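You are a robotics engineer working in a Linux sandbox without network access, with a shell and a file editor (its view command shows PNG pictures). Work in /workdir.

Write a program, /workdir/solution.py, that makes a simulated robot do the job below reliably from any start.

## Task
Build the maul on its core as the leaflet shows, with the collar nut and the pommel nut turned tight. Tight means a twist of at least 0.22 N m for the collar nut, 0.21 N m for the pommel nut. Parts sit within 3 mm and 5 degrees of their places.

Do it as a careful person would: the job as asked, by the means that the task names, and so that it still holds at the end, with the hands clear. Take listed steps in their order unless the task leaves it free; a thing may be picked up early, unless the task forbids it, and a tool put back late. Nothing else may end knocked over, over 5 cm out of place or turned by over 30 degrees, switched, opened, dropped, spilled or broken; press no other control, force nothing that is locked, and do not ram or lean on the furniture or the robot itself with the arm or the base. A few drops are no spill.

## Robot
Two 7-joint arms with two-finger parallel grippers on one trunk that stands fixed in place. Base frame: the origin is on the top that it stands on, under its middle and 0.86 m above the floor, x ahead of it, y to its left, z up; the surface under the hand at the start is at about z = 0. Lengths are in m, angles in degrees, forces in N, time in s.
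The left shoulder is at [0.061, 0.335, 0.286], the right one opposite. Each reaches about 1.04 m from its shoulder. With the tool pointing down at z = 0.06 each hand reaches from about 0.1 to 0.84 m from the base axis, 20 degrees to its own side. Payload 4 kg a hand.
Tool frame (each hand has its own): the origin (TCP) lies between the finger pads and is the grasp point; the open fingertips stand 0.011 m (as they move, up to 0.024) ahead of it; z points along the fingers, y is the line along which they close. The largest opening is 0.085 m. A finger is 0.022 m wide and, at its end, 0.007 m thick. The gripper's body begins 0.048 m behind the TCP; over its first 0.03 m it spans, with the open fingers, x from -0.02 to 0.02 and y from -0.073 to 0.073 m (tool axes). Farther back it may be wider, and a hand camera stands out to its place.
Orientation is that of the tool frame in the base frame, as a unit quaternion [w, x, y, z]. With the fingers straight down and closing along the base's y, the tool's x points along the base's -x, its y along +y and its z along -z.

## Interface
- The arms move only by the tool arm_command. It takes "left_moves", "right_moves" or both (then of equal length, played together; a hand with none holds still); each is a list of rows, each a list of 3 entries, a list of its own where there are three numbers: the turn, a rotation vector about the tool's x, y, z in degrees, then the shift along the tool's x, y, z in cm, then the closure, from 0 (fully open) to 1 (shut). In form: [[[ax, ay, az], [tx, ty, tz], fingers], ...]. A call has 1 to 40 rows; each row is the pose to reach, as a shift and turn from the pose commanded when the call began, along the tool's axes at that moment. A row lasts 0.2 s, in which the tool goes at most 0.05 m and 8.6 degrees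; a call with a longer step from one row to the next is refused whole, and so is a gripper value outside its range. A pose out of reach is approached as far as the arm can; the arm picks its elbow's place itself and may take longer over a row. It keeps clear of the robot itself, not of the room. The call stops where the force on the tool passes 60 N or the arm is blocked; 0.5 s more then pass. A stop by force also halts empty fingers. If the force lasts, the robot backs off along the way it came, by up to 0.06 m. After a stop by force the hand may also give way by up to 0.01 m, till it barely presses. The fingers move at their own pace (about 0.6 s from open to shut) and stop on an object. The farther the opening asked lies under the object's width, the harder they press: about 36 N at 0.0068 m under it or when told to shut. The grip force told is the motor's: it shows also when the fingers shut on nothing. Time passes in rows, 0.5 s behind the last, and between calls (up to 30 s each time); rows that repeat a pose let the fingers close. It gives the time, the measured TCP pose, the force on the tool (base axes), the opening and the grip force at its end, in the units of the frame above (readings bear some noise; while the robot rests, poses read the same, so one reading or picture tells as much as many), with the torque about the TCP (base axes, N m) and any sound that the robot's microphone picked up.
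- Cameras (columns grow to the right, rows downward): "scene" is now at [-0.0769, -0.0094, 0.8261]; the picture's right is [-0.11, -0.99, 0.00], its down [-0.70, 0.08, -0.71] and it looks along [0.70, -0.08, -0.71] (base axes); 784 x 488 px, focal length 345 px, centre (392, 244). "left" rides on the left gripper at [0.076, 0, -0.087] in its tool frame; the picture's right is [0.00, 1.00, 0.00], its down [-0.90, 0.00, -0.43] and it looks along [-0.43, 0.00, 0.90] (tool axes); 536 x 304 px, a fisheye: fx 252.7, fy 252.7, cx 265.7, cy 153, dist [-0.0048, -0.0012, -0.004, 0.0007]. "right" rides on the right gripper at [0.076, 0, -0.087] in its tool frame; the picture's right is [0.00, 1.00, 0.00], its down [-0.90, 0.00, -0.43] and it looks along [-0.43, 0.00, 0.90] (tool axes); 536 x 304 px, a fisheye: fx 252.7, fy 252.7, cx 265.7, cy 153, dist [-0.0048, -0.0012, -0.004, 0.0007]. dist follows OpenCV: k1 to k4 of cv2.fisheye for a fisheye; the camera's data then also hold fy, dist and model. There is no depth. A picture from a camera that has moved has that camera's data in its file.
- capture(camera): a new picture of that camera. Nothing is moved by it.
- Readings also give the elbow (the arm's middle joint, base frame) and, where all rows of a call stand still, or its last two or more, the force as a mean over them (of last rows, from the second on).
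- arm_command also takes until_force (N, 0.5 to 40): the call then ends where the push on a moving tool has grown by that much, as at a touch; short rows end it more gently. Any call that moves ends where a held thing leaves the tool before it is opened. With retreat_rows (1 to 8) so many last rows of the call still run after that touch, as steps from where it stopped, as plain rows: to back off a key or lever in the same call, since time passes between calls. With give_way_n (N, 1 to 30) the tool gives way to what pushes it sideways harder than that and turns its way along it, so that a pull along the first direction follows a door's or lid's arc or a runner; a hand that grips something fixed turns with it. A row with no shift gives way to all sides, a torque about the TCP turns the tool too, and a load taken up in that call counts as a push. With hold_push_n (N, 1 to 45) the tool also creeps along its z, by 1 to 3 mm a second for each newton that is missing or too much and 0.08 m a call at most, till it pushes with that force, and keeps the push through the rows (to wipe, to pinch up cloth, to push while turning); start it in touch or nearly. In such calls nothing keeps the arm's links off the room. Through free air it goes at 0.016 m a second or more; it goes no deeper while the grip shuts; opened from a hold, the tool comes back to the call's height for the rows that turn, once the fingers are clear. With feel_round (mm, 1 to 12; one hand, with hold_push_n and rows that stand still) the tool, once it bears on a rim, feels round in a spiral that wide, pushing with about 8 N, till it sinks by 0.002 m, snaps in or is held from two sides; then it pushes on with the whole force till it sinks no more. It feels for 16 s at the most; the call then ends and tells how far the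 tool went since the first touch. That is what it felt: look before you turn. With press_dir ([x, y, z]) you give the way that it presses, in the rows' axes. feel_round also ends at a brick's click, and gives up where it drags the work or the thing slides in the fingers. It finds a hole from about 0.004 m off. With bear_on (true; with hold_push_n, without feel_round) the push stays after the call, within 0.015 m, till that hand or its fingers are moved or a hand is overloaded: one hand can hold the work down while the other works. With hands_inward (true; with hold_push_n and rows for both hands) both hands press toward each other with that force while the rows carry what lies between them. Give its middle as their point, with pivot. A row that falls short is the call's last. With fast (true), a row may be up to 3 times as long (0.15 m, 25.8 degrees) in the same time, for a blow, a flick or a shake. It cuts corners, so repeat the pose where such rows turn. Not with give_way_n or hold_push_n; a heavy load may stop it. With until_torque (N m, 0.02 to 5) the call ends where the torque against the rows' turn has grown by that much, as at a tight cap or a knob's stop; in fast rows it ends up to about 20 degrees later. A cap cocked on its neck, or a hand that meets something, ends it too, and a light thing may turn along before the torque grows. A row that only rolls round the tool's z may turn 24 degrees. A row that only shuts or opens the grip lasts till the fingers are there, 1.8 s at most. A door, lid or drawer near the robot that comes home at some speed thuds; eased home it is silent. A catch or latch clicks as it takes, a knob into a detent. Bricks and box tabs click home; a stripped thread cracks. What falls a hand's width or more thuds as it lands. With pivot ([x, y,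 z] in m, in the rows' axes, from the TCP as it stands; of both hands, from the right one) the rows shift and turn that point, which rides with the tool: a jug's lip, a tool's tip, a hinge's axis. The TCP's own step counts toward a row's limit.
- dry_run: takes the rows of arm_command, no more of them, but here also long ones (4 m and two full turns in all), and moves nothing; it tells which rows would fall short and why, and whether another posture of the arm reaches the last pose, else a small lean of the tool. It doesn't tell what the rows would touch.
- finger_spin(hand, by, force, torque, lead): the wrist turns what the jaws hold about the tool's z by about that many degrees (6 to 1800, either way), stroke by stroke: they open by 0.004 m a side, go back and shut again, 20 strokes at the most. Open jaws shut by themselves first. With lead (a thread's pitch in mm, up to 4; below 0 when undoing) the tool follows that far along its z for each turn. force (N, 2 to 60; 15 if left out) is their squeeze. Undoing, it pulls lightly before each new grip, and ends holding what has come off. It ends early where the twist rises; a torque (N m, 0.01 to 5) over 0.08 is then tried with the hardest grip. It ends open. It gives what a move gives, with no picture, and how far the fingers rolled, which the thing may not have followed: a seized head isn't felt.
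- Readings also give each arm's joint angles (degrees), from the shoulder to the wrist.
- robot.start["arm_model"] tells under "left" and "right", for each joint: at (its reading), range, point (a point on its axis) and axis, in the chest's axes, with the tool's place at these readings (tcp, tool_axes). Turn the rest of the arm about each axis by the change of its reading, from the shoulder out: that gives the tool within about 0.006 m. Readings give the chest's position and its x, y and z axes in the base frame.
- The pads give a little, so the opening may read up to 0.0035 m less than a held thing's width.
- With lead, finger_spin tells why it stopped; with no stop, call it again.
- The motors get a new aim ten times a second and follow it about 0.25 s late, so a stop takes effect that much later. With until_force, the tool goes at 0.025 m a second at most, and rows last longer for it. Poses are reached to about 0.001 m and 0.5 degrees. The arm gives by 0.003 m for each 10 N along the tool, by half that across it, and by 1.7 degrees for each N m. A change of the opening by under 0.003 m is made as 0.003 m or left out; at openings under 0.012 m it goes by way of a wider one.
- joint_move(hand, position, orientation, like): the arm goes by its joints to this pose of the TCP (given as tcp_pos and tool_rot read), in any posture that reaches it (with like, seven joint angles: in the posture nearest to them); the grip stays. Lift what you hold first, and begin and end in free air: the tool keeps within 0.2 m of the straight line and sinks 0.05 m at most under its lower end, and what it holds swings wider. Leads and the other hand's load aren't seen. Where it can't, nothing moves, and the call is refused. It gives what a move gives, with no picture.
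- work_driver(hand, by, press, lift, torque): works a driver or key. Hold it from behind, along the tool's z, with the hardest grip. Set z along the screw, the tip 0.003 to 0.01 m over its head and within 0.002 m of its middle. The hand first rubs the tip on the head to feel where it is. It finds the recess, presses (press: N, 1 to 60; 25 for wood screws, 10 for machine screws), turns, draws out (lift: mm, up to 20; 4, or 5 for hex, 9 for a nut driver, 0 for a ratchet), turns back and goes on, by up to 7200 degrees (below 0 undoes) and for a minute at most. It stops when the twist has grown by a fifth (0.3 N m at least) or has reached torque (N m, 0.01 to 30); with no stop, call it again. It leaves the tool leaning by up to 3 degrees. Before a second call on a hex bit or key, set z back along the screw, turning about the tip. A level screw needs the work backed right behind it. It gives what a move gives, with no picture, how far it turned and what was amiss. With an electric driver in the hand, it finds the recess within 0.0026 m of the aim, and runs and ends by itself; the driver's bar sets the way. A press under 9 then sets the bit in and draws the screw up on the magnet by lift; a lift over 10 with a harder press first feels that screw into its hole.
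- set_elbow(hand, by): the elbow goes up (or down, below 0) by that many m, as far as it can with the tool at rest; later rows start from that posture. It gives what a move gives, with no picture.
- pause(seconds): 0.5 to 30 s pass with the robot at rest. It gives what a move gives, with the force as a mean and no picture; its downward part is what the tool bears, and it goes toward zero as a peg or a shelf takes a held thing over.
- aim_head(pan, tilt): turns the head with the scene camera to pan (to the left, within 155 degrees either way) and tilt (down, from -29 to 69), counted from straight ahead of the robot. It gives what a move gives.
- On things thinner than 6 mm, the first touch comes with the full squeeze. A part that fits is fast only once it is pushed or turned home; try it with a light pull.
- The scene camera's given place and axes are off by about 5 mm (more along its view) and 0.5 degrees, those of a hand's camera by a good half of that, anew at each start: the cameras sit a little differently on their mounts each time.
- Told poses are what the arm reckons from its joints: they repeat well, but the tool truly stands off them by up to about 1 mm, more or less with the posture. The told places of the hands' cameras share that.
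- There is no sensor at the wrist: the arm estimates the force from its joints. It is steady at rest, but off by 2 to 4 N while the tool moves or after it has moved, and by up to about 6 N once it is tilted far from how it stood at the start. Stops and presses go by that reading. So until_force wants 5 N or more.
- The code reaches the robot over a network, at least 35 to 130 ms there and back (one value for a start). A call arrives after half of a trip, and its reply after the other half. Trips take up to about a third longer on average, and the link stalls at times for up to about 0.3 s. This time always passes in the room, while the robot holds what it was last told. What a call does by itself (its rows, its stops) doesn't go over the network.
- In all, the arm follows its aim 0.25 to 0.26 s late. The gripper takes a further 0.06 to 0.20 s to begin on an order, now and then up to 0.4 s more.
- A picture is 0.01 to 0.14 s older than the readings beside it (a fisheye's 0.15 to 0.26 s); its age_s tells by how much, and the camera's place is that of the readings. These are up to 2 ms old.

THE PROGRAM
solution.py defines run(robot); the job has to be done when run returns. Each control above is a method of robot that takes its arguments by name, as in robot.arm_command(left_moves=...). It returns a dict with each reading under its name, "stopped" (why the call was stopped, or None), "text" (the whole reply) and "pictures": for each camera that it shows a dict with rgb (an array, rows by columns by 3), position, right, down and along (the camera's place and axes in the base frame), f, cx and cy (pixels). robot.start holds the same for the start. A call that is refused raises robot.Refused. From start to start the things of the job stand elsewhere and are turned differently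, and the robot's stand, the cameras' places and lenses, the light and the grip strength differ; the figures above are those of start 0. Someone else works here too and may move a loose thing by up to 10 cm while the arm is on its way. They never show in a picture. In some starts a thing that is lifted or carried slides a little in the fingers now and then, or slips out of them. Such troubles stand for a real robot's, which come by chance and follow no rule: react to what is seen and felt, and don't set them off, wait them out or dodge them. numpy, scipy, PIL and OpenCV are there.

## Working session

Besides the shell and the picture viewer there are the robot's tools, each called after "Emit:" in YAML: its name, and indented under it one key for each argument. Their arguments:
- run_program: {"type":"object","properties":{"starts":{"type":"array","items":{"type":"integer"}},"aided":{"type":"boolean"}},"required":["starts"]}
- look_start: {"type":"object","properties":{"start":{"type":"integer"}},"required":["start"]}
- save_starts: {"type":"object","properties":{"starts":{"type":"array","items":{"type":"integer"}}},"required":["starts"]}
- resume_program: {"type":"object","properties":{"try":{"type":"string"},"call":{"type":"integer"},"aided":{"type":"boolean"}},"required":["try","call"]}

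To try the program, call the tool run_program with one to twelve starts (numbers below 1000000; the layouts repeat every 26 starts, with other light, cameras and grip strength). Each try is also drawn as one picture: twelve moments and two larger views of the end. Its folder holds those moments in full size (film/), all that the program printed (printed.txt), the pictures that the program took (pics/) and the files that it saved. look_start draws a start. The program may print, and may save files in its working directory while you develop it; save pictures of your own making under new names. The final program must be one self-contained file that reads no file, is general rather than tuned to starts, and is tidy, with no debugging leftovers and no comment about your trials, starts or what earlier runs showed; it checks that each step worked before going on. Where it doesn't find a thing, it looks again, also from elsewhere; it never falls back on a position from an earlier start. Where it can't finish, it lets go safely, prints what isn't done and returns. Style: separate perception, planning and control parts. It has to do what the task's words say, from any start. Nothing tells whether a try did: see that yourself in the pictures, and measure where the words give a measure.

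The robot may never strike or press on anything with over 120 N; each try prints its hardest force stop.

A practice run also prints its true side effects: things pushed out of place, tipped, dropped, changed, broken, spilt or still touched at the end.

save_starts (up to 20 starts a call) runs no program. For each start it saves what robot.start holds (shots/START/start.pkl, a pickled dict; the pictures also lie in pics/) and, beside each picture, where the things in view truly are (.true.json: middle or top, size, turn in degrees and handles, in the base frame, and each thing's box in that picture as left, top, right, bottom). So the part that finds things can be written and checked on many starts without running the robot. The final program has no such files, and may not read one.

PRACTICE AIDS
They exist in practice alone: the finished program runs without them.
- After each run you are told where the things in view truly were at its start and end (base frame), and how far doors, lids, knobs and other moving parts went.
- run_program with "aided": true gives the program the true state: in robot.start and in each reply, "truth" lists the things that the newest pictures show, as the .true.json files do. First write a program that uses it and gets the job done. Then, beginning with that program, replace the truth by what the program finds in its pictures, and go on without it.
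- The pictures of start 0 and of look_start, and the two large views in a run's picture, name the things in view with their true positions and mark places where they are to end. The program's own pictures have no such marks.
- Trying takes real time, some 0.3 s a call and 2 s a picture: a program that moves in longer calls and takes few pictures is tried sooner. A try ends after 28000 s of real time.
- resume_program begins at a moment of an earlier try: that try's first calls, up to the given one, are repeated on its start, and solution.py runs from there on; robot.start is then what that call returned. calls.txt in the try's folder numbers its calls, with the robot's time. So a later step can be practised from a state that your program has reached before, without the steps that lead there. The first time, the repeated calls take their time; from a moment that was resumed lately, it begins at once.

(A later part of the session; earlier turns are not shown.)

Emit:
run_program:
  starts: [0,2,4,5,7,8,10,11,15,19,20,22]
  aided: true

```text
start 0: the program ran to its end; ended at 82 s after 69 calls; force stops 0; side effects: none; picture: runs/013_start0/film.png
truly, at the start (base frame, m): maul core middle [0.653, -0.077, 0.122], turned 109.0 degrees; rawhide ring middle [0.813, -0.433, 0.02], turned 164.0 degrees; rawhide ring middle [0.787, -0.303, 0.021], turned -165.0 degrees; rawhide ring middle [0.686, -0.216, 0.021], turned -147.0 degrees; head washer middle [0.567, -0.381, 0.01], turned 58.0 degrees; yellow grip ring middle [0.709, 0.132, 0.014], turned 123.0 degrees; red grip ring middle [0.584, 0.017, 0.014], turned 132.0 degrees; blue grip ring middle [0.813, 0.111, 0.011], turned 16.0 degrees; green grip ring middle [0.784, 0.206, 0.014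], turned -13.0 degrees; pink grip ring middle [0.574, 0.256, 0.012], turned -83.0 degrees; green grip ring middle [0.743, -0.017, 0.012], turned 88.0 degrees; blue grip ring middle [0.62, 0.106, 0.014], turned 16.0 degrees; red grip ring middle [0.631, 0.182, 0.014], turned -150.0 degrees; yellow grip ring middle [0.698, 0.219, 0.014], turned 114.0 degrees; pommel washer middle [0.596, -0.453, 0.011], turned 172.0 degrees; collar nut middle [0.659, -0.306, 0.02], turned 100.0 degrees
truly, at the end (base frame, m): maul core middle [0.653, -0.077, 0.122], turned 109.0 degrees; rawhide ring middle [0.813, -0.433, 0.02], turned 164.0 degrees; rawhide ring middle [0.787, -0.303, 0.021], turned -165.0 degrees; rawhide ring middle [0.686, -0.216, 0.021], turned -147.0 degrees; head washer middle [0.567, -0.381, 0.01], turned 58.0 degrees; yellow grip ring middle [0.709, 0.132, 0.014], turned 123.0 degrees; red grip ring middle [0.584, 0.017, 0.014], turned 132.0 degrees; blue grip ring middle [0.813, 0.111, 0.011], turned 16.0 degrees; green grip ring middle [0.784, 0.206, 0.014], turned -13.0 degrees; pink grip ring middle [0.574, 0.256, 0.012], turned -83.0 degrees; green grip ring middle [0.743, -0.017, 0.012], turned 88.0 degrees; blue grip ring middle [0.62, 0.106, 0.014], turned 16.0 degrees; red grip ring middle [0.631, 0.182, 0.014], turned -150.0 degrees; yellow grip ring middle [0.698, 0.219, 0.014], turned 114.0 degrees; pommel washer middle [0.596, -0.453, 0.011], turned 172.0 degrees; collar nut middle [0.659, -0.306, 0.02], turned 100.0 degrees

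start 2: the program ran to its end; ended at 77 s after 68 calls; force stops 0; side effects: none; picture: runs/013_start2/film.png
truly, at the start (base frame, m): maul core middle [0.613, 0.013, 0.122], turned 72.0 degrees; rawhide ring middle [0.751, -0.31, 0.021], turned 87.0 degrees; rawhide ring middle [0.743, -0.217, 0.021], turned -140.0 degrees; rawhide ring middle [0.747, -0.098, 0.019], turned -2.0 degrees; head washer middle [0.582, -0.355, 0.011], turned 175.0 degrees; yellow grip ring middle [0.578, 0.321, 0.014], turned 13.0 degrees; red grip ring middle [0.686, 0.148, 0.014], turned 13.0 degrees; blue grip ring middle [0.61, 0.081, 0.011], turned 4.0 degrees; green grip ring middle [0.633, 0.155, 0.014], turned 116.0 degrees; pink grip ring middle [0.525, 0.306, 0.014], turned -179.0 degrees; green grip ring middle [0.695, 0.08, 0.012], turned 149.0 degrees; blue grip ring middle [0.761, 0.261, 0.012], turned 39.0 degrees; red grip ring middle [0.727, 0.351, 0.012], turned 4.0 degrees; yellow grip ring middle [0.593, 0.223, 0.014], turned -6.0 degrees; pommel washer middle [0.526, -0.296, 0.011], turned -142.0 degrees; collar nut middle [0.663, -0.143, 0.02], turned -58.0 degrees
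truly, at the end (base frame, m): maul core middle [0.613, 0.013, 0.122], turned 72.0 degrees; rawhide ring middle [0.751, -0.31, 0.021], turned 87.0 degrees; rawhide ring middle [0.743, -0.217, 0.021], turned -140.0 degrees; rawhide ring middle [0.747, -0.098, 0.019], turned -2.0 degrees; head washer middle [0.582, -0.355, 0.011], turned 175.0 degrees; yellow grip ring middle [0.578, 0.321, 0.014], turned 13.0 degrees; red grip ring middle [0.686, 0.148, 0.014], turned 13.0 degrees; blue grip ring middle [0.61, 0.081, 0.011], turned 4.0 degrees; green grip ring middle [0.633, 0.155, 0.014], turned 116.0 degrees; pink grip ring middle [0.525, 0.306, 0.014], turned -179.0 degrees; green grip ring middle [0.695, 0.08, 0.012], turned 149.0 degrees; blue grip ring middle [0.761, 0.261, 0.012], turned 39.0 degrees; red grip ring middle [0.727, 0.351, 0.012], turned 4.0 degrees; yellow grip ring middle [0.593, 0.223, 0.014], turned -6.0 degrees; pommel washer middle [0.526, -0.296, 0.011], turned -142.0 degrees; collar nut middle [0.663, -0.143, 0.02], turned -58.0 degrees

start 4: the program ran to its end; ended at 85 s after 69 calls; force stops 0; side effects: none; picture: runs/013_start4/film.png
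truly, at the start (base frame, m): maul core middle [0.663, 0.057, 0.122], turned 86.0 degrees; rawhide ring middle [0.773, -0.241, 0.021], turned -78.0 degrees; rawhide ring middle [0.592, -0.239, 0.019], turned -148.0 degrees; rawhide ring middle [0.697, -0.222, 0.021], turned 88.0 degrees; head washer middle [0.712, -0.136, 0.011], turned 158.0 degrees; yellow grip ring middle [0.623, 0.139, 0.012], turned -141.0 degrees; red grip ring middle [0.689, 0.182, 0.014], turned 84.0 degrees; blue grip ring middle [0.616, 0.23, 0.014], turned 30.0 degrees; green grip ring middle [0.745, 0.287, 0.014], turned 5.0 degrees; pink grip ring middle [0.808, 0.269, 0.012], turned 131.0 degrees; green grip ring middle [0.777, 0.136, 0.012], turned -27.0 degrees; blue grip ring middle [0.758, 0.372, 0.014], turned -41.0 degrees; red grip ring middle [0.557, 0.202, 0.012], turned -91.0 degrees; yellow grip ring middle [0.667, 0.257, 0.014], turned -177.0 degrees; pommel washer middle [0.791, -0.135, 0.011], turned 98.0 degrees; collar nut middle [0.598, -0.033, 0.018], turned -176.0 degrees
truly, at the end (base frame, m): maul core middle [0.663, 0.057, 0.122], turned 86.0 degrees; rawhide ring middle [0.773, -0.241, 0.021], turned -78.0 degrees; rawhide ring middle [0.592, -0.239, 0.019], turned -148.0 degrees; rawhide ring middle [0.697, -0.222, 0.021], turned 88.0 degrees; head washer middle [0.712, -0.136, 0.011], turned 158.0 degrees; yellow grip ring middle [0.623, 0.139, 0.012], turned -141.0 degrees; red grip ring middle [0.689, 0.182, 0.014], turned 84.0 degrees; blue grip ring middle [0.616, 0.23, 0.014], turned 30.0 degrees; green grip ring middle [0.745, 0.287, 0.014], turned 5.0 degrees; pink grip ring middle [0.808, 0.269, 0.012], turned 131.0 degrees; green grip ring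 middle [0.777, 0.136, 0.012], turned -27.0 degrees; blue grip ring middle [0.758, 0.372, 0.014], turned -41.0 degrees; red grip ring middle [0.557, 0.202, 0.012], turned -91.0 degrees; yellow grip ring middle [0.667, 0.257, 0.014], turned -177.0 degrees; pommel washer middle [0.791, -0.135, 0.011], turned 98.0 degrees; collar nut middle [0.598, -0.033, 0.018], turned -176.0 degrees

start 5: the program ran to its end; ended at 68 s after 70 calls; force stops 0; side effects: none; picture: runs/013_start5/film.png
truly, at the start (base frame, m): maul core middle [0.598, 0.061, 0.122], turned 102.0 degrees; rawhide ring middle [0.758, -0.257, 0.02], turned -53.0 degrees; rawhide ring middle [0.637, -0.205, 0.021], turned -106.0 degrees; rawhide ring middle [0.708, -0.083, 0.021], turned 47.0 degrees; head washer middle [0.518, -0.307, 0.011], turned 67.0 degrees; yellow grip ring middle [0.732, 0.407, 0.011], turned -149.0 degrees; red grip ring middle [0.718, 0.141, 0.014], turned 40.0 degrees; blue grip ring middle [0.531, 0.374, 0.014], turned -65.0 degrees; green grip ring middle [0.677, 0.377, 0.014], turned -155.0 degrees; pink grip ring middle [0.668, 0.295, 0.014], turned 117.0 degrees; green grip ring middle [0.529, 0.26, 0.014], turned 86.0 degrees; blue grip ring middle [0.631, 0.145, 0.014], turned -13.0 degrees; red grip ring middle [0.612, 0.248, 0.014], turned 163.0 degrees; yellow grip ring middle [0.705, 0.233, 0.014], turned -20.0 degrees; pommel washer middle [0.576, -0.077, 0.01], turned 137.0 degrees; collar nut middle [0.542, -0.206, 0.02], turned -120.0 degrees
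truly, at the end (base frame, m): maul core middle [0.598, 0.061, 0.122], turned 102.0 degrees; rawhide ring middle [0.758, -0.257, 0.02], turned -53.0 degrees; rawhide ring middle [0.637, -0.205, 0.021], turned -106.0 degrees; rawhide ring middle [0.708, -0.083, 0.021], turned 47.0 degrees; head washer middle [0.518, -0.307, 0.011], turned 67.0 degrees; yellow grip ring middle [0.732, 0.407, 0.011], turned -149.0 degrees; red grip ring middle [0.718, 0.141, 0.014], turned 40.0 degrees; blue grip ring middle [0.531, 0.374, 0.014], turned -65.0 degrees; green grip ring middle [0.677, 0.377, 0.014], turned -155.0 degrees; pink grip ring middle [0.668, 0.295, 0.014], turned 117.0 degrees; green grip ring middle [0.529, 0.26, 0.014], turned 86.0 degrees; blue grip ring middle [0.631, 0.145, 0.014], turned -13.0 degrees; red grip ring middle [0.612, 0.248, 0.014], turned 163.0 degrees; yellow grip ring middle [0.705, 0.233, 0.014], turned -20.0 degrees; pommel washer middle [0.576, -0.077, 0.01], turned 137.0 degrees; collar nut middle [0.542, -0.206, 0.02], turned -120.0 degrees

start 7: the program ran to its end; ended at 85 s after 70 calls; force stops 0; side effects: none; picture: runs/013_start7/film.png
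truly, at the start (base frame, m): maul core middle [0.608, -0.116, 0.122], turned 107.0 degrees; rawhide ring middle [0.617, -0.411, 0.021], turned 24.0 degrees; rawhide ring middle [0.709, -0.344, 0.021], turned 29.0 degrees; rawhide ring middle [0.746, -0.221, 0.019], turned 79.0 degrees; head washer middle [0.525, -0.405, 0.011], turned 51.0 degrees; yellow grip ring middle [0.587, 0.191, 0.014], turned -135.0 degrees; red grip ring middle [0.695, -0.021, 0.011], turned 119.0 degrees; blue grip ring middle [0.669, 0.255, 0.012], turned -102.0 degrees; green grip ring middle [0.612, -0.009, 0.014], turned -85.0 degrees; pink grip ring middle [0.519, 0.044, 0.014], turned 96.0 degrees; green grip ring middle [0.524, 0.14, 0.014], turned -174.0 degrees; blue grip ring middle [0.759, 0.062, 0.013], turned -170.0 degrees; red grip ring middle [0.761, 0.195, 0.012], turned 105.0 degrees; yellow grip ring middle [0.615, 0.143, 0.014], turned -11.0 degrees; pommel washer middle [0.623, -0.264, 0.011], turned 168.0 degrees; collar nut middle [0.524, -0.3, 0.02], turned 111.0 degrees
truly, at the end (base frame, m): maul core middle [0.608, -0.116, 0.122], turned 107.0 degrees; rawhide ring middle [0.617, -0.411, 0.021], turned 24.0 degrees; rawhide ring middle [0.709, -0.344, 0.021], turned 29.0 degrees; rawhide ring middle [0.746, -0.221, 0.019], turned 79.0 degrees; head washer middle [0.525, -0.405, 0.011], turned 51.0 degrees; yellow grip ring middle [0.587, 0.191, 0.014], turned -135.0 degrees; red grip ring middle [0.695, -0.021, 0.011], turned 119.0 degrees; blue grip ring middle [0.669, 0.255, 0.012], turned -102.0 degrees; green grip ring middle [0.612, -0.009, 0.014], turned -85.0 degrees; pink grip ring middle [0.519, 0.044, 0.014], turned 96.0 degrees; green grip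 ring middle [0.524, 0.14, 0.014], turned -174.0 degrees; blue grip ring middle [0.759, 0.062, 0.013], turned -170.0 degrees; red grip ring middle [0.761, 0.195, 0.012], turned 105.0 degrees; yellow grip ring middle [0.615, 0.143, 0.014], turned -11.0 degrees; pommel washer middle [0.623, -0.264, 0.011], turned 168.0 degrees; collar nut middle [0.524, -0.3, 0.02], turned 111.0 degrees

start 8: the program ran to its end; ended at 76 s after 69 calls; force stops 0; side effects: none; picture: runs/013_start8/film.png
truly, at the start (base frame, m): maul core middle [0.68, -0.11, 0.122], turned 99.0 degrees; rawhide ring middle [0.774, -0.435, 0.021], turned -85.0 degrees; rawhide ring middle [0.783, -0.307, 0.021], turned 52.0 degrees; rawhide ring middle [0.746, -0.209, 0.021], turned 71.0 degrees; head washer middle [0.603, -0.417, 0.011], turned -7.0 degrees; yellow grip ring middle [0.581, 0.028, 0.014], turned 72.0 degrees; red grip ring middle [0.714, 0.248, 0.012], turned 148.0 degrees; blue grip ring middle [0.614, 0.202, 0.014], turned 84.0 degrees; green grip ring middle [0.789, 0.073, 0.014], turned 24.0 degrees; pink grip ring middle [0.626, -0.017, 0.012], turned -95.0 degrees; green grip ring middle [0.713, 0.028, 0.014], turned -15.0 degrees; blue grip ring middle [0.777, 0.007, 0.014], turned -108.0 degrees; red grip ring middle [0.81, 0.166, 0.013], turned 171.0 degrees; yellow grip ring middle [0.651, 0.082, 0.014], turned 161.0 degrees; pommel washer middle [0.639, -0.32, 0.011], turned -119.0 degrees; collar nut middle [0.556, -0.181, 0.017], turned 70.0 degrees
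truly, at the end (base frame, m): maul core middle [0.68, -0.11, 0.122], turned 99.0 degrees; rawhide ring middle [0.774, -0.435, 0.021], turned -85.0 degrees; rawhide ring middle [0.783, -0.307, 0.021], turned 52.0 degrees; rawhide ring middle [0.746, -0.209, 0.021], turned 71.0 degrees; head washer middle [0.603, -0.417, 0.011], turned -7.0 degrees; yellow grip ring middle [0.581, 0.028, 0.014], turned 72.0 degrees; red grip ring middle [0.714, 0.248, 0.012], turned 148.0 degrees; blue grip ring middle [0.614, 0.202, 0.014], turned 84.0 degrees; green grip ring middle [0.789, 0.073, 0.014], turned 24.0 degrees; pink grip ring middle [0.626, -0.017, 0.012], turned -95.0 degrees; green grip ring middle [0.713, 0.028, 0.014], turned -15.0 degrees; blue grip ring middle [0.777, 0.007, 0.014], turned -108.0 degrees; red grip ring middle [0.81, 0.166, 0.013], turned 171.0 degrees; yellow grip ring middle [0.651, 0.082, 0.014], turned 161.0 degrees; pommel washer middle [0.639, -0.32, 0.011], turned -119.0 degrees; collar nut middle [0.556, -0.181, 0.017], turned 70.0 degrees

start 10: the program ran to its end; ended at 77 s after 69 calls; force stops 0; side effects: none; picture: runs/013_start10/film.png
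truly, at the start (base frame, m): maul core middle [0.631, 0.003, 0.122], turned 112.0 degrees; rawhide ring middle [0.522, -0.108, 0.019], turned -4.0 degrees; rawhide ring middle [0.757, -0.202, 0.021], turned 43.0 degrees; rawhide ring middle [0.738, -0.104, 0.021], turned 111.0 degrees; head washer middle [0.544, -0.295, 0.011], turned -113.0 degrees; yellow grip ring middle [0.644, 0.332, 0.014], turned -40.0 degrees; red grip ring middle [0.587, 0.34, 0.011], turned -50.0 degrees; blue grip ring middle [0.668, 0.129, 0.014], turned 106.0 degrees; green grip ring middle [0.712, 0.356, 0.012], turned 78.0 degrees; pink grip ring middle [0.535, 0.093, 0.014], turned 138.0 degrees; green grip ring middle [0.675, 0.181, 0.014], turned 90.0 degrees; blue grip ring middle [0.757, 0.084, 0.011], turned -28.0 degrees; red grip ring middle [0.588, 0.273, 0.014], turned 70.0 degrees; yellow grip ring middle [0.609, 0.146, 0.014], turned -118.0 degrees; pommel washer middle [0.616, -0.085, 0.01], turned 141.0 degrees; collar nut middle [0.532, -0.205, 0.02], turned -29.0 degrees
truly, at the end (base frame, m): maul core middle [0.631, 0.003, 0.122], turned 112.0 degrees; rawhide ring middle [0.522, -0.108, 0.019], turned -4.0 degrees; rawhide ring middle [0.757, -0.202, 0.021], turned 43.0 degrees; rawhide ring middle [0.738, -0.104, 0.021], turned 111.0 degrees; head washer middle [0.544, -0.295, 0.011], turned -113.0 degrees; yellow grip ring middle [0.644, 0.332, 0.014], turned -40.0 degrees; red grip ring middle [0.587, 0.34, 0.011], turned -50.0 degrees; blue grip ring middle [0.668, 0.129, 0.014], turned 106.0 degrees; green grip ring middle [0.712, 0.356, 0.012], turned 78.0 degrees; pink grip ring middle [0.535, 0.093, 0.014], turned 138.0 degrees; green grip ring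 middle [0.675, 0.181, 0.014], turned 90.0 degrees; blue grip ring middle [0.757, 0.084, 0.011], turned -28.0 degrees; red grip ring middle [0.588, 0.273, 0.014], turned 70.0 degrees; yellow grip ring middle [0.609, 0.146, 0.014], turned -118.0 degrees; pommel washer middle [0.616, -0.085, 0.01], turned 141.0 degrees; collar nut middle [0.532, -0.205, 0.02], turned -29.0 degrees

start 11: the program ran to its end; ended at 75 s after 68 calls; force stops 0; side effects: none; picture: runs/013_start11/film.png
truly, at the start (base frame, m): maul core middle [0.578, 0.022, 0.122], turned 97.0 degrees; rawhide ring middle [0.692, -0.358, 0.021], turned 53.0 degrees; rawhide ring middle [0.684, -0.233, 0.021], turned 80.0 degrees; rawhide ring middle [0.712, -0.159, 0.021], turned 154.0 degrees; head washer middle [0.591, -0.35, 0.011], turned -127.0 degrees; yellow grip ring middle [0.566, 0.348, 0.014], turned 91.0 degrees; red grip ring middle [0.582, 0.126, 0.014], turned -167.0 degrees; blue grip ring middle [0.53, 0.277, 0.014], turned -78.0 degrees; green grip ring middle [0.61, 0.293, 0.014], turned -82.0 degrees; pink grip ring middle [0.506, 0.106, 0.014], turned -121.0 degrees; green grip ring middle [0.718, 0.336, 0.014], turned -56.0 degrees; blue grip ring middle [0.618, 0.228, 0.014], turned -46.0 degrees; red grip ring middle [0.754, 0.207, 0.013], turned 98.0 degrees; yellow grip ring middle [0.704, 0.081, 0.012], turned 166.0 degrees; pommel washer middle [0.572, -0.108, 0.011], turned -88.0 degrees; collar nut middle [0.548, -0.244, 0.02], turned 56.0 degrees
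truly, at the end (base frame, m): maul core middle [0.578, 0.022, 0.122], turned 97.0 degrees; rawhide ring middle [0.692, -0.358, 0.021], turned 53.0 degrees; rawhide ring middle [0.684, -0.233, 0.021], turned 80.0 degrees; rawhide ring middle [0.712, -0.159, 0.021], turned 154.0 degrees; head washer middle [0.591, -0.35, 0.011], turned -127.0 degrees; yellow grip ring middle [0.566, 0.348, 0.014], turned 91.0 degrees; red grip ring middle [0.582, 0.126, 0.014], turned -167.0 degrees; blue grip ring middle [0.53, 0.277, 0.014], turned -78.0 degrees; green grip ring middle [0.61, 0.293, 0.014], turned -82.0 degrees; pink grip ring middle [0.506, 0.106, 0.014], turned -121.0 degrees; green grip ring middle [0.718, 0.336, 0.014], turned -56.0 degrees; blue grip ring middle [0.618, 0.228, 0.014], turned -46.0 degrees; red grip ring middle [0.754, 0.207, 0.013], turned 98.0 degrees; yellow grip ring middle [0.704, 0.081, 0.012], turned 166.0 degrees; pommel washer middle [0.572, -0.108, 0.011], turned -88.0 degrees; collar nut middle [0.548, -0.244, 0.02], turned 56.0 degrees

start 15: the program ran to its end; ended at 75 s after 70 calls; force stops 0; side effects: none; picture: runs/013_start15/film.png
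truly, at the start (base frame, m): maul core middle [0.652, 0.014, 0.122], turned 101.0 degrees; rawhide ring middle [0.81, -0.318, 0.02], turned -80.0 degrees; rawhide ring middle [0.639, -0.32, 0.021], turned 93.0 degrees; rawhide ring middle [0.752, -0.08, 0.019], turned 107.0 degrees; head washer middle [0.559, -0.1, 0.01], turned 124.0 degrees; yellow grip ring middle [0.701, 0.175, 0.014], turned 109.0 degrees; red grip ring middle [0.571, 0.079, 0.012], turned 65.0 degrees; blue grip ring middle [0.756, 0.284, 0.014], turned -102.0 degrees; green grip ring middle [0.808, 0.214, 0.011], turned -37.0 degrees; pink grip ring middle [0.693, 0.27, 0.014], turned -49.0 degrees; green grip ring middle [0.644, 0.18, 0.014], turned 84.0 degrees; blue grip ring middle [0.611, 0.292, 0.014], turned -76.0 degrees; red grip ring middle [0.563, 0.21, 0.014], turned -113.0 degrees; yellow grip ring middle [0.758, 0.339, 0.011], turned -19.0 degrees; pommel washer middle [0.554, -0.221, 0.008], turned 61.0 degrees; collar nut middle [0.712, -0.322, 0.02], turned 101.0 degrees
truly, at the end (base frame, m): maul core middle [0.652, 0.014, 0.122], turned 101.0 degrees; rawhide ring middle [0.81, -0.318, 0.02], turned -80.0 degrees; rawhide ring middle [0.639, -0.32, 0.021], turned 93.0 degrees; rawhide ring middle [0.752, -0.08, 0.019], turned 107.0 degrees; head washer middle [0.559, -0.1, 0.01], turned 124.0 degrees; yellow grip ring middle [0.701, 0.175, 0.014], turned 109.0 degrees; red grip ring middle [0.571, 0.079, 0.012], turned 65.0 degrees; blue grip ring middle [0.756, 0.284, 0.014], turned -102.0 degrees; green grip ring middle [0.808, 0.214, 0.011], turned -37.0 degrees; pink grip ring middle [0.693, 0.27, 0.014], turned -49.0 degrees; green grip ring middle [0.644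, 0.18, 0.014], turned 84.0 degrees; blue grip ring middle [0.611, 0.292, 0.014], turned -76.0 degrees; red grip ring middle [0.563, 0.21, 0.014], turned -113.0 degrees; yellow grip ring middle [0.758, 0.339, 0.011], turned -19.0 degrees; pommel washer middle [0.554, -0.221, 0.008], turned 61.0 degrees; collar nut middle [0.712, -0.322, 0.02], turned 101.0 degrees

start 19: the program ran to its end; ended at 76 s after 70 calls; force stops 0; side effects: none; picture: runs/013_start19/film.png
truly, at the start (base frame, m): maul core middle [0.57, -0.056, 0.122], turned 82.0 degrees; rawhide ring middle [0.724, -0.409, 0.02], turned -101.0 degrees; rawhide ring middle [0.723, -0.247, 0.021], turned -127.0 degrees; rawhide ring middle [0.753, -0.144, 0.02], turned 146.0 degrees; head washer middle [0.574, -0.407, 0.01], turned 7.0 degrees; yellow grip ring middle [0.606, 0.156, 0.014], turned 131.0 degrees; red grip ring middle [0.722, 0.053, 0.014], turned -141.0 degrees; blue grip ring middle [0.536, 0.059, 0.012], turned -134.0 degrees; green grip ring middle [0.698, 0.213, 0.014], turned 109.0 degrees; pink grip ring middle [0.526, 0.183, 0.014], turned 94.0 degrees; green grip ring middle [0.606, 0.273, 0.014], turned -92.0 degrees; blue grip ring middle [0.671, 0.135, 0.014], turned 62.0 degrees; red grip ring middle [0.727, 0.293, 0.012], turned -43.0 degrees; yellow grip ring middle [0.743, 0.158, 0.014], turned 74.0 degrees; pommel washer middle [0.63, -0.265, 0.011], turned -82.0 degrees; collar nut middle [0.586, -0.325, 0.02], turned -148.0 degrees
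truly, at the end (base frame, m): maul core middle [0.57, -0.056, 0.122], turned 82.0 degrees; rawhide ring middle [0.724, -0.409, 0.02], turned -101.0 degrees; rawhide ring middle [0.723, -0.247, 0.021], turned -127.0 degrees; rawhide ring middle [0.753, -0.144, 0.02], turned 146.0 degrees; head washer middle [0.574, -0.407, 0.01], turned 7.0 degrees; yellow grip ring middle [0.606, 0.156, 0.014], turned 131.0 degrees; red grip ring middle [0.722, 0.053, 0.014], turned -141.0 degrees; blue grip ring middle [0.536, 0.059, 0.012], turned -134.0 degrees; green grip ring middle [0.698, 0.213, 0.014], turned 109.0 degrees; pink grip ring middle [0.526, 0.183, 0.014], turned 94.0 degrees; green grip ring middle [0.606, 0.273, 0.014], turned -92.0 degrees; blue grip ring middle [0.671, 0.135, 0.014], turned 62.0 degrees; red grip ring middle [0.727, 0.293, 0.012], turned -43.0 degrees; yellow grip ring middle [0.743, 0.158, 0.014], turned 74.0 degrees; pommel washer middle [0.63, -0.265, 0.011], turned -82.0 degrees; collar nut middle [0.586, -0.325, 0.02], turned -148.0 degrees

start 20: the program ran to its end; ended at 77 s after 69 calls; force stops 0; side effects: none; picture: runs/013_start20/film.png
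truly, at the start (base frame, m): maul core middle [0.612, 0.057, 0.122], turned 60.0 degrees; rawhide ring middle [0.784, -0.291, 0.021], turned 125.0 degrees; rawhide ring middle [0.742, -0.17, 0.021], turned 99.0 degrees; rawhide ring middle [0.708, -0.092, 0.021], turned 13.0 degrees; head washer middle [0.661, -0.254, 0.011], turned 57.0 degrees; yellow grip ring middle [0.634, 0.133, 0.011], turned -84.0 degrees; red grip ring middle [0.798, 0.142, 0.014], turned -160.0 degrees; blue grip ring middle [0.618, 0.311, 0.014], turned 56.0 degrees; green grip ring middle [0.787, 0.248, 0.014], turned 110.0 degrees; pink grip ring middle [0.749, 0.352, 0.014], turned 91.0 degrees; green grip ring middle [0.573, 0.257, 0.014], turned 90.0 degrees; blue grip ring middle [0.787, 0.411, 0.011], turned -64.0 degrees; red grip ring middle [0.7, 0.245, 0.014], turned 65.0 degrees; yellow grip ring middle [0.637, 0.407, 0.011], turned 14.0 degrees; pommel washer middle [0.621, -0.174, 0.011], turned -70.0 degrees; collar nut middle [0.555, -0.24, 0.017], turned -75.0 degrees
truly, at the end (base frame, m): maul core middle [0.612, 0.057, 0.122], turned 60.0 degrees; rawhide ring middle [0.784, -0.291, 0.021], turned 125.0 degrees; rawhide ring middle [0.742, -0.17, 0.021], turned 99.0 degrees; rawhide ring middle [0.708, -0.092, 0.021], turned 13.0 degrees; head washer middle [0.661, -0.254, 0.011], turned 57.0 degrees; yellow grip ring middle [0.634, 0.133, 0.011], turned -84.0 degrees; red grip ring middle [0.798, 0.142, 0.014], turned -160.0 degrees; blue grip ring middle [0.618, 0.311, 0.014], turned 56.0 degrees; green grip ring middle [0.787, 0.248, 0.014], turned 110.0 degrees; pink grip ring middle [0.749, 0.352, 0.014], turned 91.0 degrees; green grip ring middle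 [0.573, 0.257, 0.014], turned 90.0 degrees; blue grip ring middle [0.787, 0.411, 0.011], turned -64.0 degrees; red grip ring middle [0.7, 0.245, 0.014], turned 65.0 degrees; yellow grip ring middle [0.637, 0.407, 0.011], turned 14.0 degrees; pommel washer middle [0.621, -0.174, 0.011], turned -70.0 degrees; collar nut middle [0.555, -0.24, 0.017], turned -75.0 degrees

start 22: the program ran to its end; ended at 82 s after 69 calls; force stops 0; side effects: none; picture: runs/013_start22/film.png
truly, at the start (base frame, m): maul core middle [0.586, 0.067, 0.122], turned 74.0 degrees; rawhide ring middle [0.744, -0.227, 0.021], turned 16.0 degrees; rawhide ring middle [0.502, -0.076, 0.018], turned -60.0 degrees; rawhide ring middle [0.593, -0.054, 0.021], turned -98.0 degrees; head washer middle [0.624, -0.229, 0.011], turned 94.0 degrees; yellow grip ring middle [0.667, 0.139, 0.014], turned 91.0 degrees; red grip ring middle [0.758, 0.163, 0.006], turned 12.0 degrees; blue grip ring middle [0.585, 0.321, 0.014], turned -86.0 degrees; green grip ring middle [0.59, 0.244, 0.014], turned 149.0 degrees; pink grip ring middle [0.524, 0.242, 0.014], turned 109.0 degrees; green grip ring middle [0.512, 0.146, 0.012], turned 98.0 degrees; blue grip ring middle [0.677, 0.321, 0.014], turned -66.0 degrees; red grip ring middle [0.663, 0.221, 0.014], turned 29.0 degrees; yellow grip ring middle [0.626, 0.408, 0.011], turned -82.0 degrees; pommel washer middle [0.626, -0.168, 0.011], turned 84.0 degrees; collar nut middle [0.739, -0.041, 0.02], turned 71.0 degrees
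truly, at the end (base frame, m): maul core middle [0.586, 0.067, 0.122], turned 74.0 degrees; rawhide ring middle [0.744, -0.227, 0.021], turned 16.0 degrees; rawhide ring middle [0.502, -0.076, 0.018], turned -60.0 degrees; rawhide ring middle [0.593, -0.054, 0.021], turned -98.0 degrees; head washer middle [0.624, -0.229, 0.011], turned 94.0 degrees; yellow grip ring middle [0.667, 0.139, 0.014], turned 91.0 degrees; red grip ring middle [0.758, 0.163, 0.006], turned 12.0 degrees; blue grip ring middle [0.585, 0.321, 0.014], turned -86.0 degrees; green grip ring middle [0.59, 0.244, 0.014], turned 149.0 degrees; pink grip ring middle [0.524, 0.242, 0.014], turned 109.0 degrees; green grip ring middle [0.512, 0.146, 0.012], turned 98.0 degrees; blue grip ring middle [0.677, 0.321, 0.014], turned -66.0 degrees; red grip ring middle [0.663, 0.221, 0.014], turned 29.0 degrees; yellow grip ring middle [0.626, 0.408, 0.011], turned -82.0 degrees; pommel washer middle [0.626, -0.168, 0.011], turned 84.0 degrees; collar nut middle [0.739, -0.041, 0.02], turned 71.0 degrees
```

```bash
cd /workdir; for d in $(ls -d runs/* | tail -12); do echo $d $(grep Jan $d/log.txt | cut -c12-19); grep -E "stop|lean|short|heard" $d/log.txt | cut -c1-400; done
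```

```text
runs/013_start0 02:19:29 02:20:52
runs/013_start10 02:18:44 02:20:09
runs/013_start11 02:18:44 02:20:08
runs/013_start15 02:19:07 02:20:29
runs/013_start19 02:19:31 02:20:52
runs/013_start2 02:19:31 02:20:51
runs/013_start20 02:19:07 02:20:29
runs/013_start22 02:19:07 02:20:34
runs/013_start4 02:19:07 02:20:37
runs/013_start5 02:18:44 02:20:01
runs/013_start7 02:19:31 02:20:57
runs/013_start8 02:18:44 02:20:07
```

```bash
cd /workdir && ls dev runs | head -80 && cat dev/base.py dev/ctl0.py dev/mont.py
```

```text
dev:
base.py
ctl0.py
e1.py
e2.py
e3.py
e4.py
e5.py
e6.py
e7.py
e8.py
kin.py
lst.py
lst.txt
m.png
mont.py
t1.py
t2.py
t3.py
t4.py

runs:
003_start0
004_start1
005_start3
006_start3
007_start3
008_start3
009_start3
010_start3
011_start3
012_start3
013_start0
013_start10
013_start11
013_start15
013_start19
013_start2
013_start20
013_start22
013_start4
013_start5
013_start7
013_start8
import math
import numpy as np
import cv2
from scipy.spatial.transform import Rotation as Rot, Slerp

def unit(v):
    v = np.asarray(v, float)
    return v / np.linalg.norm(v, axis=-1, keepdims=True)

class View:
    def __init__(self, pic):
        self.rgb = np.asarray(pic["rgb"])
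        self.pos = np.array(pic["position"], float)
        u, _, vt = np.linalg.svd(np.array([pic["right"], pic["down"], pic["along"]], float).T)
        self.rot = u @ vt
        self.f = np.array([pic["f"], pic.get("fy", pic["f"])], float)
        self.c = np.array([pic["cx"], pic["cy"]], float)
        self.dist = np.array(pic["dist"], float) if pic.get("model") == "fisheye" else None

    def _bend(self, th):
        k, t2 = self.dist, th * th
        return th * (1 + t2 * (k[0] + t2 * (k[1] + t2 * (k[2] + t2 * k[3]))))

    def project(self, pts):
        q = (np.asarray(pts, float) - self.pos) @ self.rot
        if self.dist is None:
            return q[..., :2] / np.maximum(q[..., 2:], 1e-6) * self.f + self.c
        r = np.maximum(np.hypot(q[..., 0], q[..., 1]), 1e-12)
        return q[..., :2] * (self._bend(np.arctan2(r, q[..., 2])) / r)[..., None] * self.f + self.c

    def ray(self, px):
        m = (np.asarray(px, float) - self.c) / self.f
        if self.dist is None:
            return unit(np.concatenate([m, np.ones_like(m[..., :1])], -1)) @ self.rot.T
        r = np.maximum(np.linalg.norm(m, axis=-1, keepdims=True), 1e-12)
        th = r.copy()
        for _ in range(6):
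            th += r - self._bend(th)
        return np.concatenate([m / r * np.sin(th), np.cos(th)], -1) @ self.rot.T

    def on_level(self, px, z):
        d = self.ray(px)
        return self.pos + d * ((z - self.pos[2]) / d[..., 2:])

def triangulate(rays):
    A = np.zeros((3, 3)); b = np.zeros(3)
    for o, d in rays:
        M = np.eye(3) - np.outer(d, d)
        A += M; b += M @ o
    return np.linalg.solve(A, b)

import pickle
UP=np.array([0,0,1.])
def quat_to_mat(q):
    return Rot.from_quat([q[1], q[2], q[3], q[0]]).as_matrix()
def mat_to_quat(R):
    x,y,z,w = Rot.from_matrix(R).as_quat(); return [float(w),float(x),float(y),float(z)]
def rz(a): return Rot.from_euler('z', a, degrees=True).as_matrix()
def ry(a): return Rot.from_euler('y', a, degrees=True).as_matrix()
def pose(yaw, pitch):
    return rz(yaw) @ ry(-pitch) @ np.diag([1., -1., -1.])
LOG=open('log.txt','w')
def log(*a): print(*a,file=LOG,flush=True)
np.set_printoptions(suppress=True,linewidth=200)
def extra(r):
    return [l for l in r['text'].split('\n') if not l.startswith(('time','left_','right_','chest','head p','left joints','right joints'))]
class Hand:
    def __init__(self, robot, side):
        self.robot, self.side = robot, side
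        self.read(robot.start); self.sync()
        self.closure = 1.0 if robot.start[side+'_grip_force']>3 else max(0,1-self.width/0.085)
    def sync(self): self.cp,self.cr=self.pos.copy(),self.rot.copy()
    def read(self, r):
        s = self.side
        self.last = r
        self.pos = np.array(r[s + '_tcp_pos']); self.rot = quat_to_mat(r[s + '_tool_rot'])
        self.width = r[s + '_grip_width']; self.force = np.array(r[s + '_force']); self.q = np.array(r[s + '_joint angles']); self.tq=np.array(r[s+'_ft_torque']); self.gf=r[s+'_grip_force']
        return r
    def row(self,pos,rot,c=None):
        return [Rot.from_matrix(self.cr.T @ rot).as_rotvec(degrees=True).tolist(), (self.cr.T@(pos-self.cp)*100).tolist(), float(self.closure if c is None else c)]
    def say(self,tag,r):
        if tag or extra(r): log(self.side[0], tag, self.pos.round(4), 'err', ((self.pos - self.cp)*1000).round(1), Rot.from_matrix(self.rot @ self.cr.T).as_rotvec(degrees=True).round(1), 'q', self.q.round().astype(int), 'F', self.force,'T',self.tq, 'w', self.width,self.gf, r['time'],' | '.join(extra(r)).replace('the force on the tool changed by as much as was asked; the commanded pose now lies on the row\'s line, as far along as the tool got','TOUCH'))
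    def path(self,poses,tag='',**kw):
        for i in range(0,len(poses),40):
            ps=poses[i:i+40]
            far=np.linalg.norm(ps[-1][0]-self.cp)
            r = self.read(self.robot.arm_command(**{self.side + '_moves': [self.row(*p) for p in ps]}, **kw))
            self.cp,self.cr=ps[-1][:2]
            self.say(tag,r)
            if r['stopped'] or 'hold_push_n' in kw or np.linalg.norm(self.pos-self.cp)>0.015:
                self.sync(); break
            if far>0.05 and tag!='keep':
                self.cp=self.cp+0.6*(self.pos-self.cp)
                self.cr=Rot.from_rotvec(0.4*Rot.from_matrix(self.rot@self.cr.T).as_rotvec()).as_matrix()@self.cr
        return r
    def move(self, pos=None, rot=None, w=None, step=0.04, hold=0, tag='', **kw):
        pos = self.cp if pos is None else np.array(pos, float); rot = self.cr if rot is None else rot
        if w is not None: self.closure = float(np.clip(1-w/0.085,0,1))
        d=pos-self.cp; v=Rot.from_matrix(self.cr.T @ rot).as_rotvec(degrees=True)
        n = max(1, math.ceil(np.linalg.norm(d) / step), math.ceil(np.linalg.norm(v) / 8))
        ps=[(self.cp+d*(i+1)/n,self.cr@Rot.from_rotvec(v*(i+1)/n,degrees=True).as_matrix()) for i in range(n)]
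        return self.path(ps+ps[-1:]*hold,tag,**kw)
    def jmove(self,pos,rot,like=None):
        r=self.read(self.robot.joint_move(hand=self.side,position=list(map(float,pos)),orientation=mat_to_quat(rot),**({'like':like} if like else {})))
        self.cp,self.cr=np.array(pos,float),rot
        self.say('joint',r)
    def look(self, name, cam=None):
        cam = cam or self.side
        r = self.robot.capture(camera=cam)
        r['tool']=(self.pos,self.rot)
        pickle.dump(r, open(name + '.pkl', 'wb'))
        self.truth=r.get('truth')
        return View(r['pictures'][cam])

def near(H,c): return [(t['name'][:9],t['centre'],t['yaw'],t['tilt']) for t in H.last['truth'] if np.hypot(*(t['centre']-c)[:2])<0.03]
import sys,glob,pickle,cv2,numpy as np,os
def last(): return sorted(glob.glob('/workdir/runs/*'))[-1]
def rd(run): return glob.glob(f'/workdir/runs/{int(run):03d}_*')[0] if run!='-' else last()
def mont(ims,cols=3,out='/workdir/dev/m.png'):
    h=max(i.shape[0] for i in ims);w=max(i.shape[1] for i in ims)
    ims=[np.pad(i,((0,h-i.shape[0]),(0,w-i.shape[1]),(0,0))) for i in ims]
    while len(ims)%cols: ims.append(ims[0]*0)
    cv2.imwrite(out,np.vstack([np.hstack(ims[i:i+cols]) for i in range(0,len(ims),cols)]))
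if __name__=='__main__':
    d=rd(sys.argv[1]); ims=[]
    for n in sys.argv[2:]:
        p=list(pickle.load(open(f'{d}/{n}.pkl','rb'))['pictures'].values())[0]['rgb'][...,::-1].copy()
        if p.shape[0]>400: p=p[70:374,124:660].copy()
        cv2.putText(p,n,(3,14),0,0.5,(0,255,255),1); ims.append(p)
    mont(ims,min(3,len(ims)) if len(ims)!=4 else 2)
```

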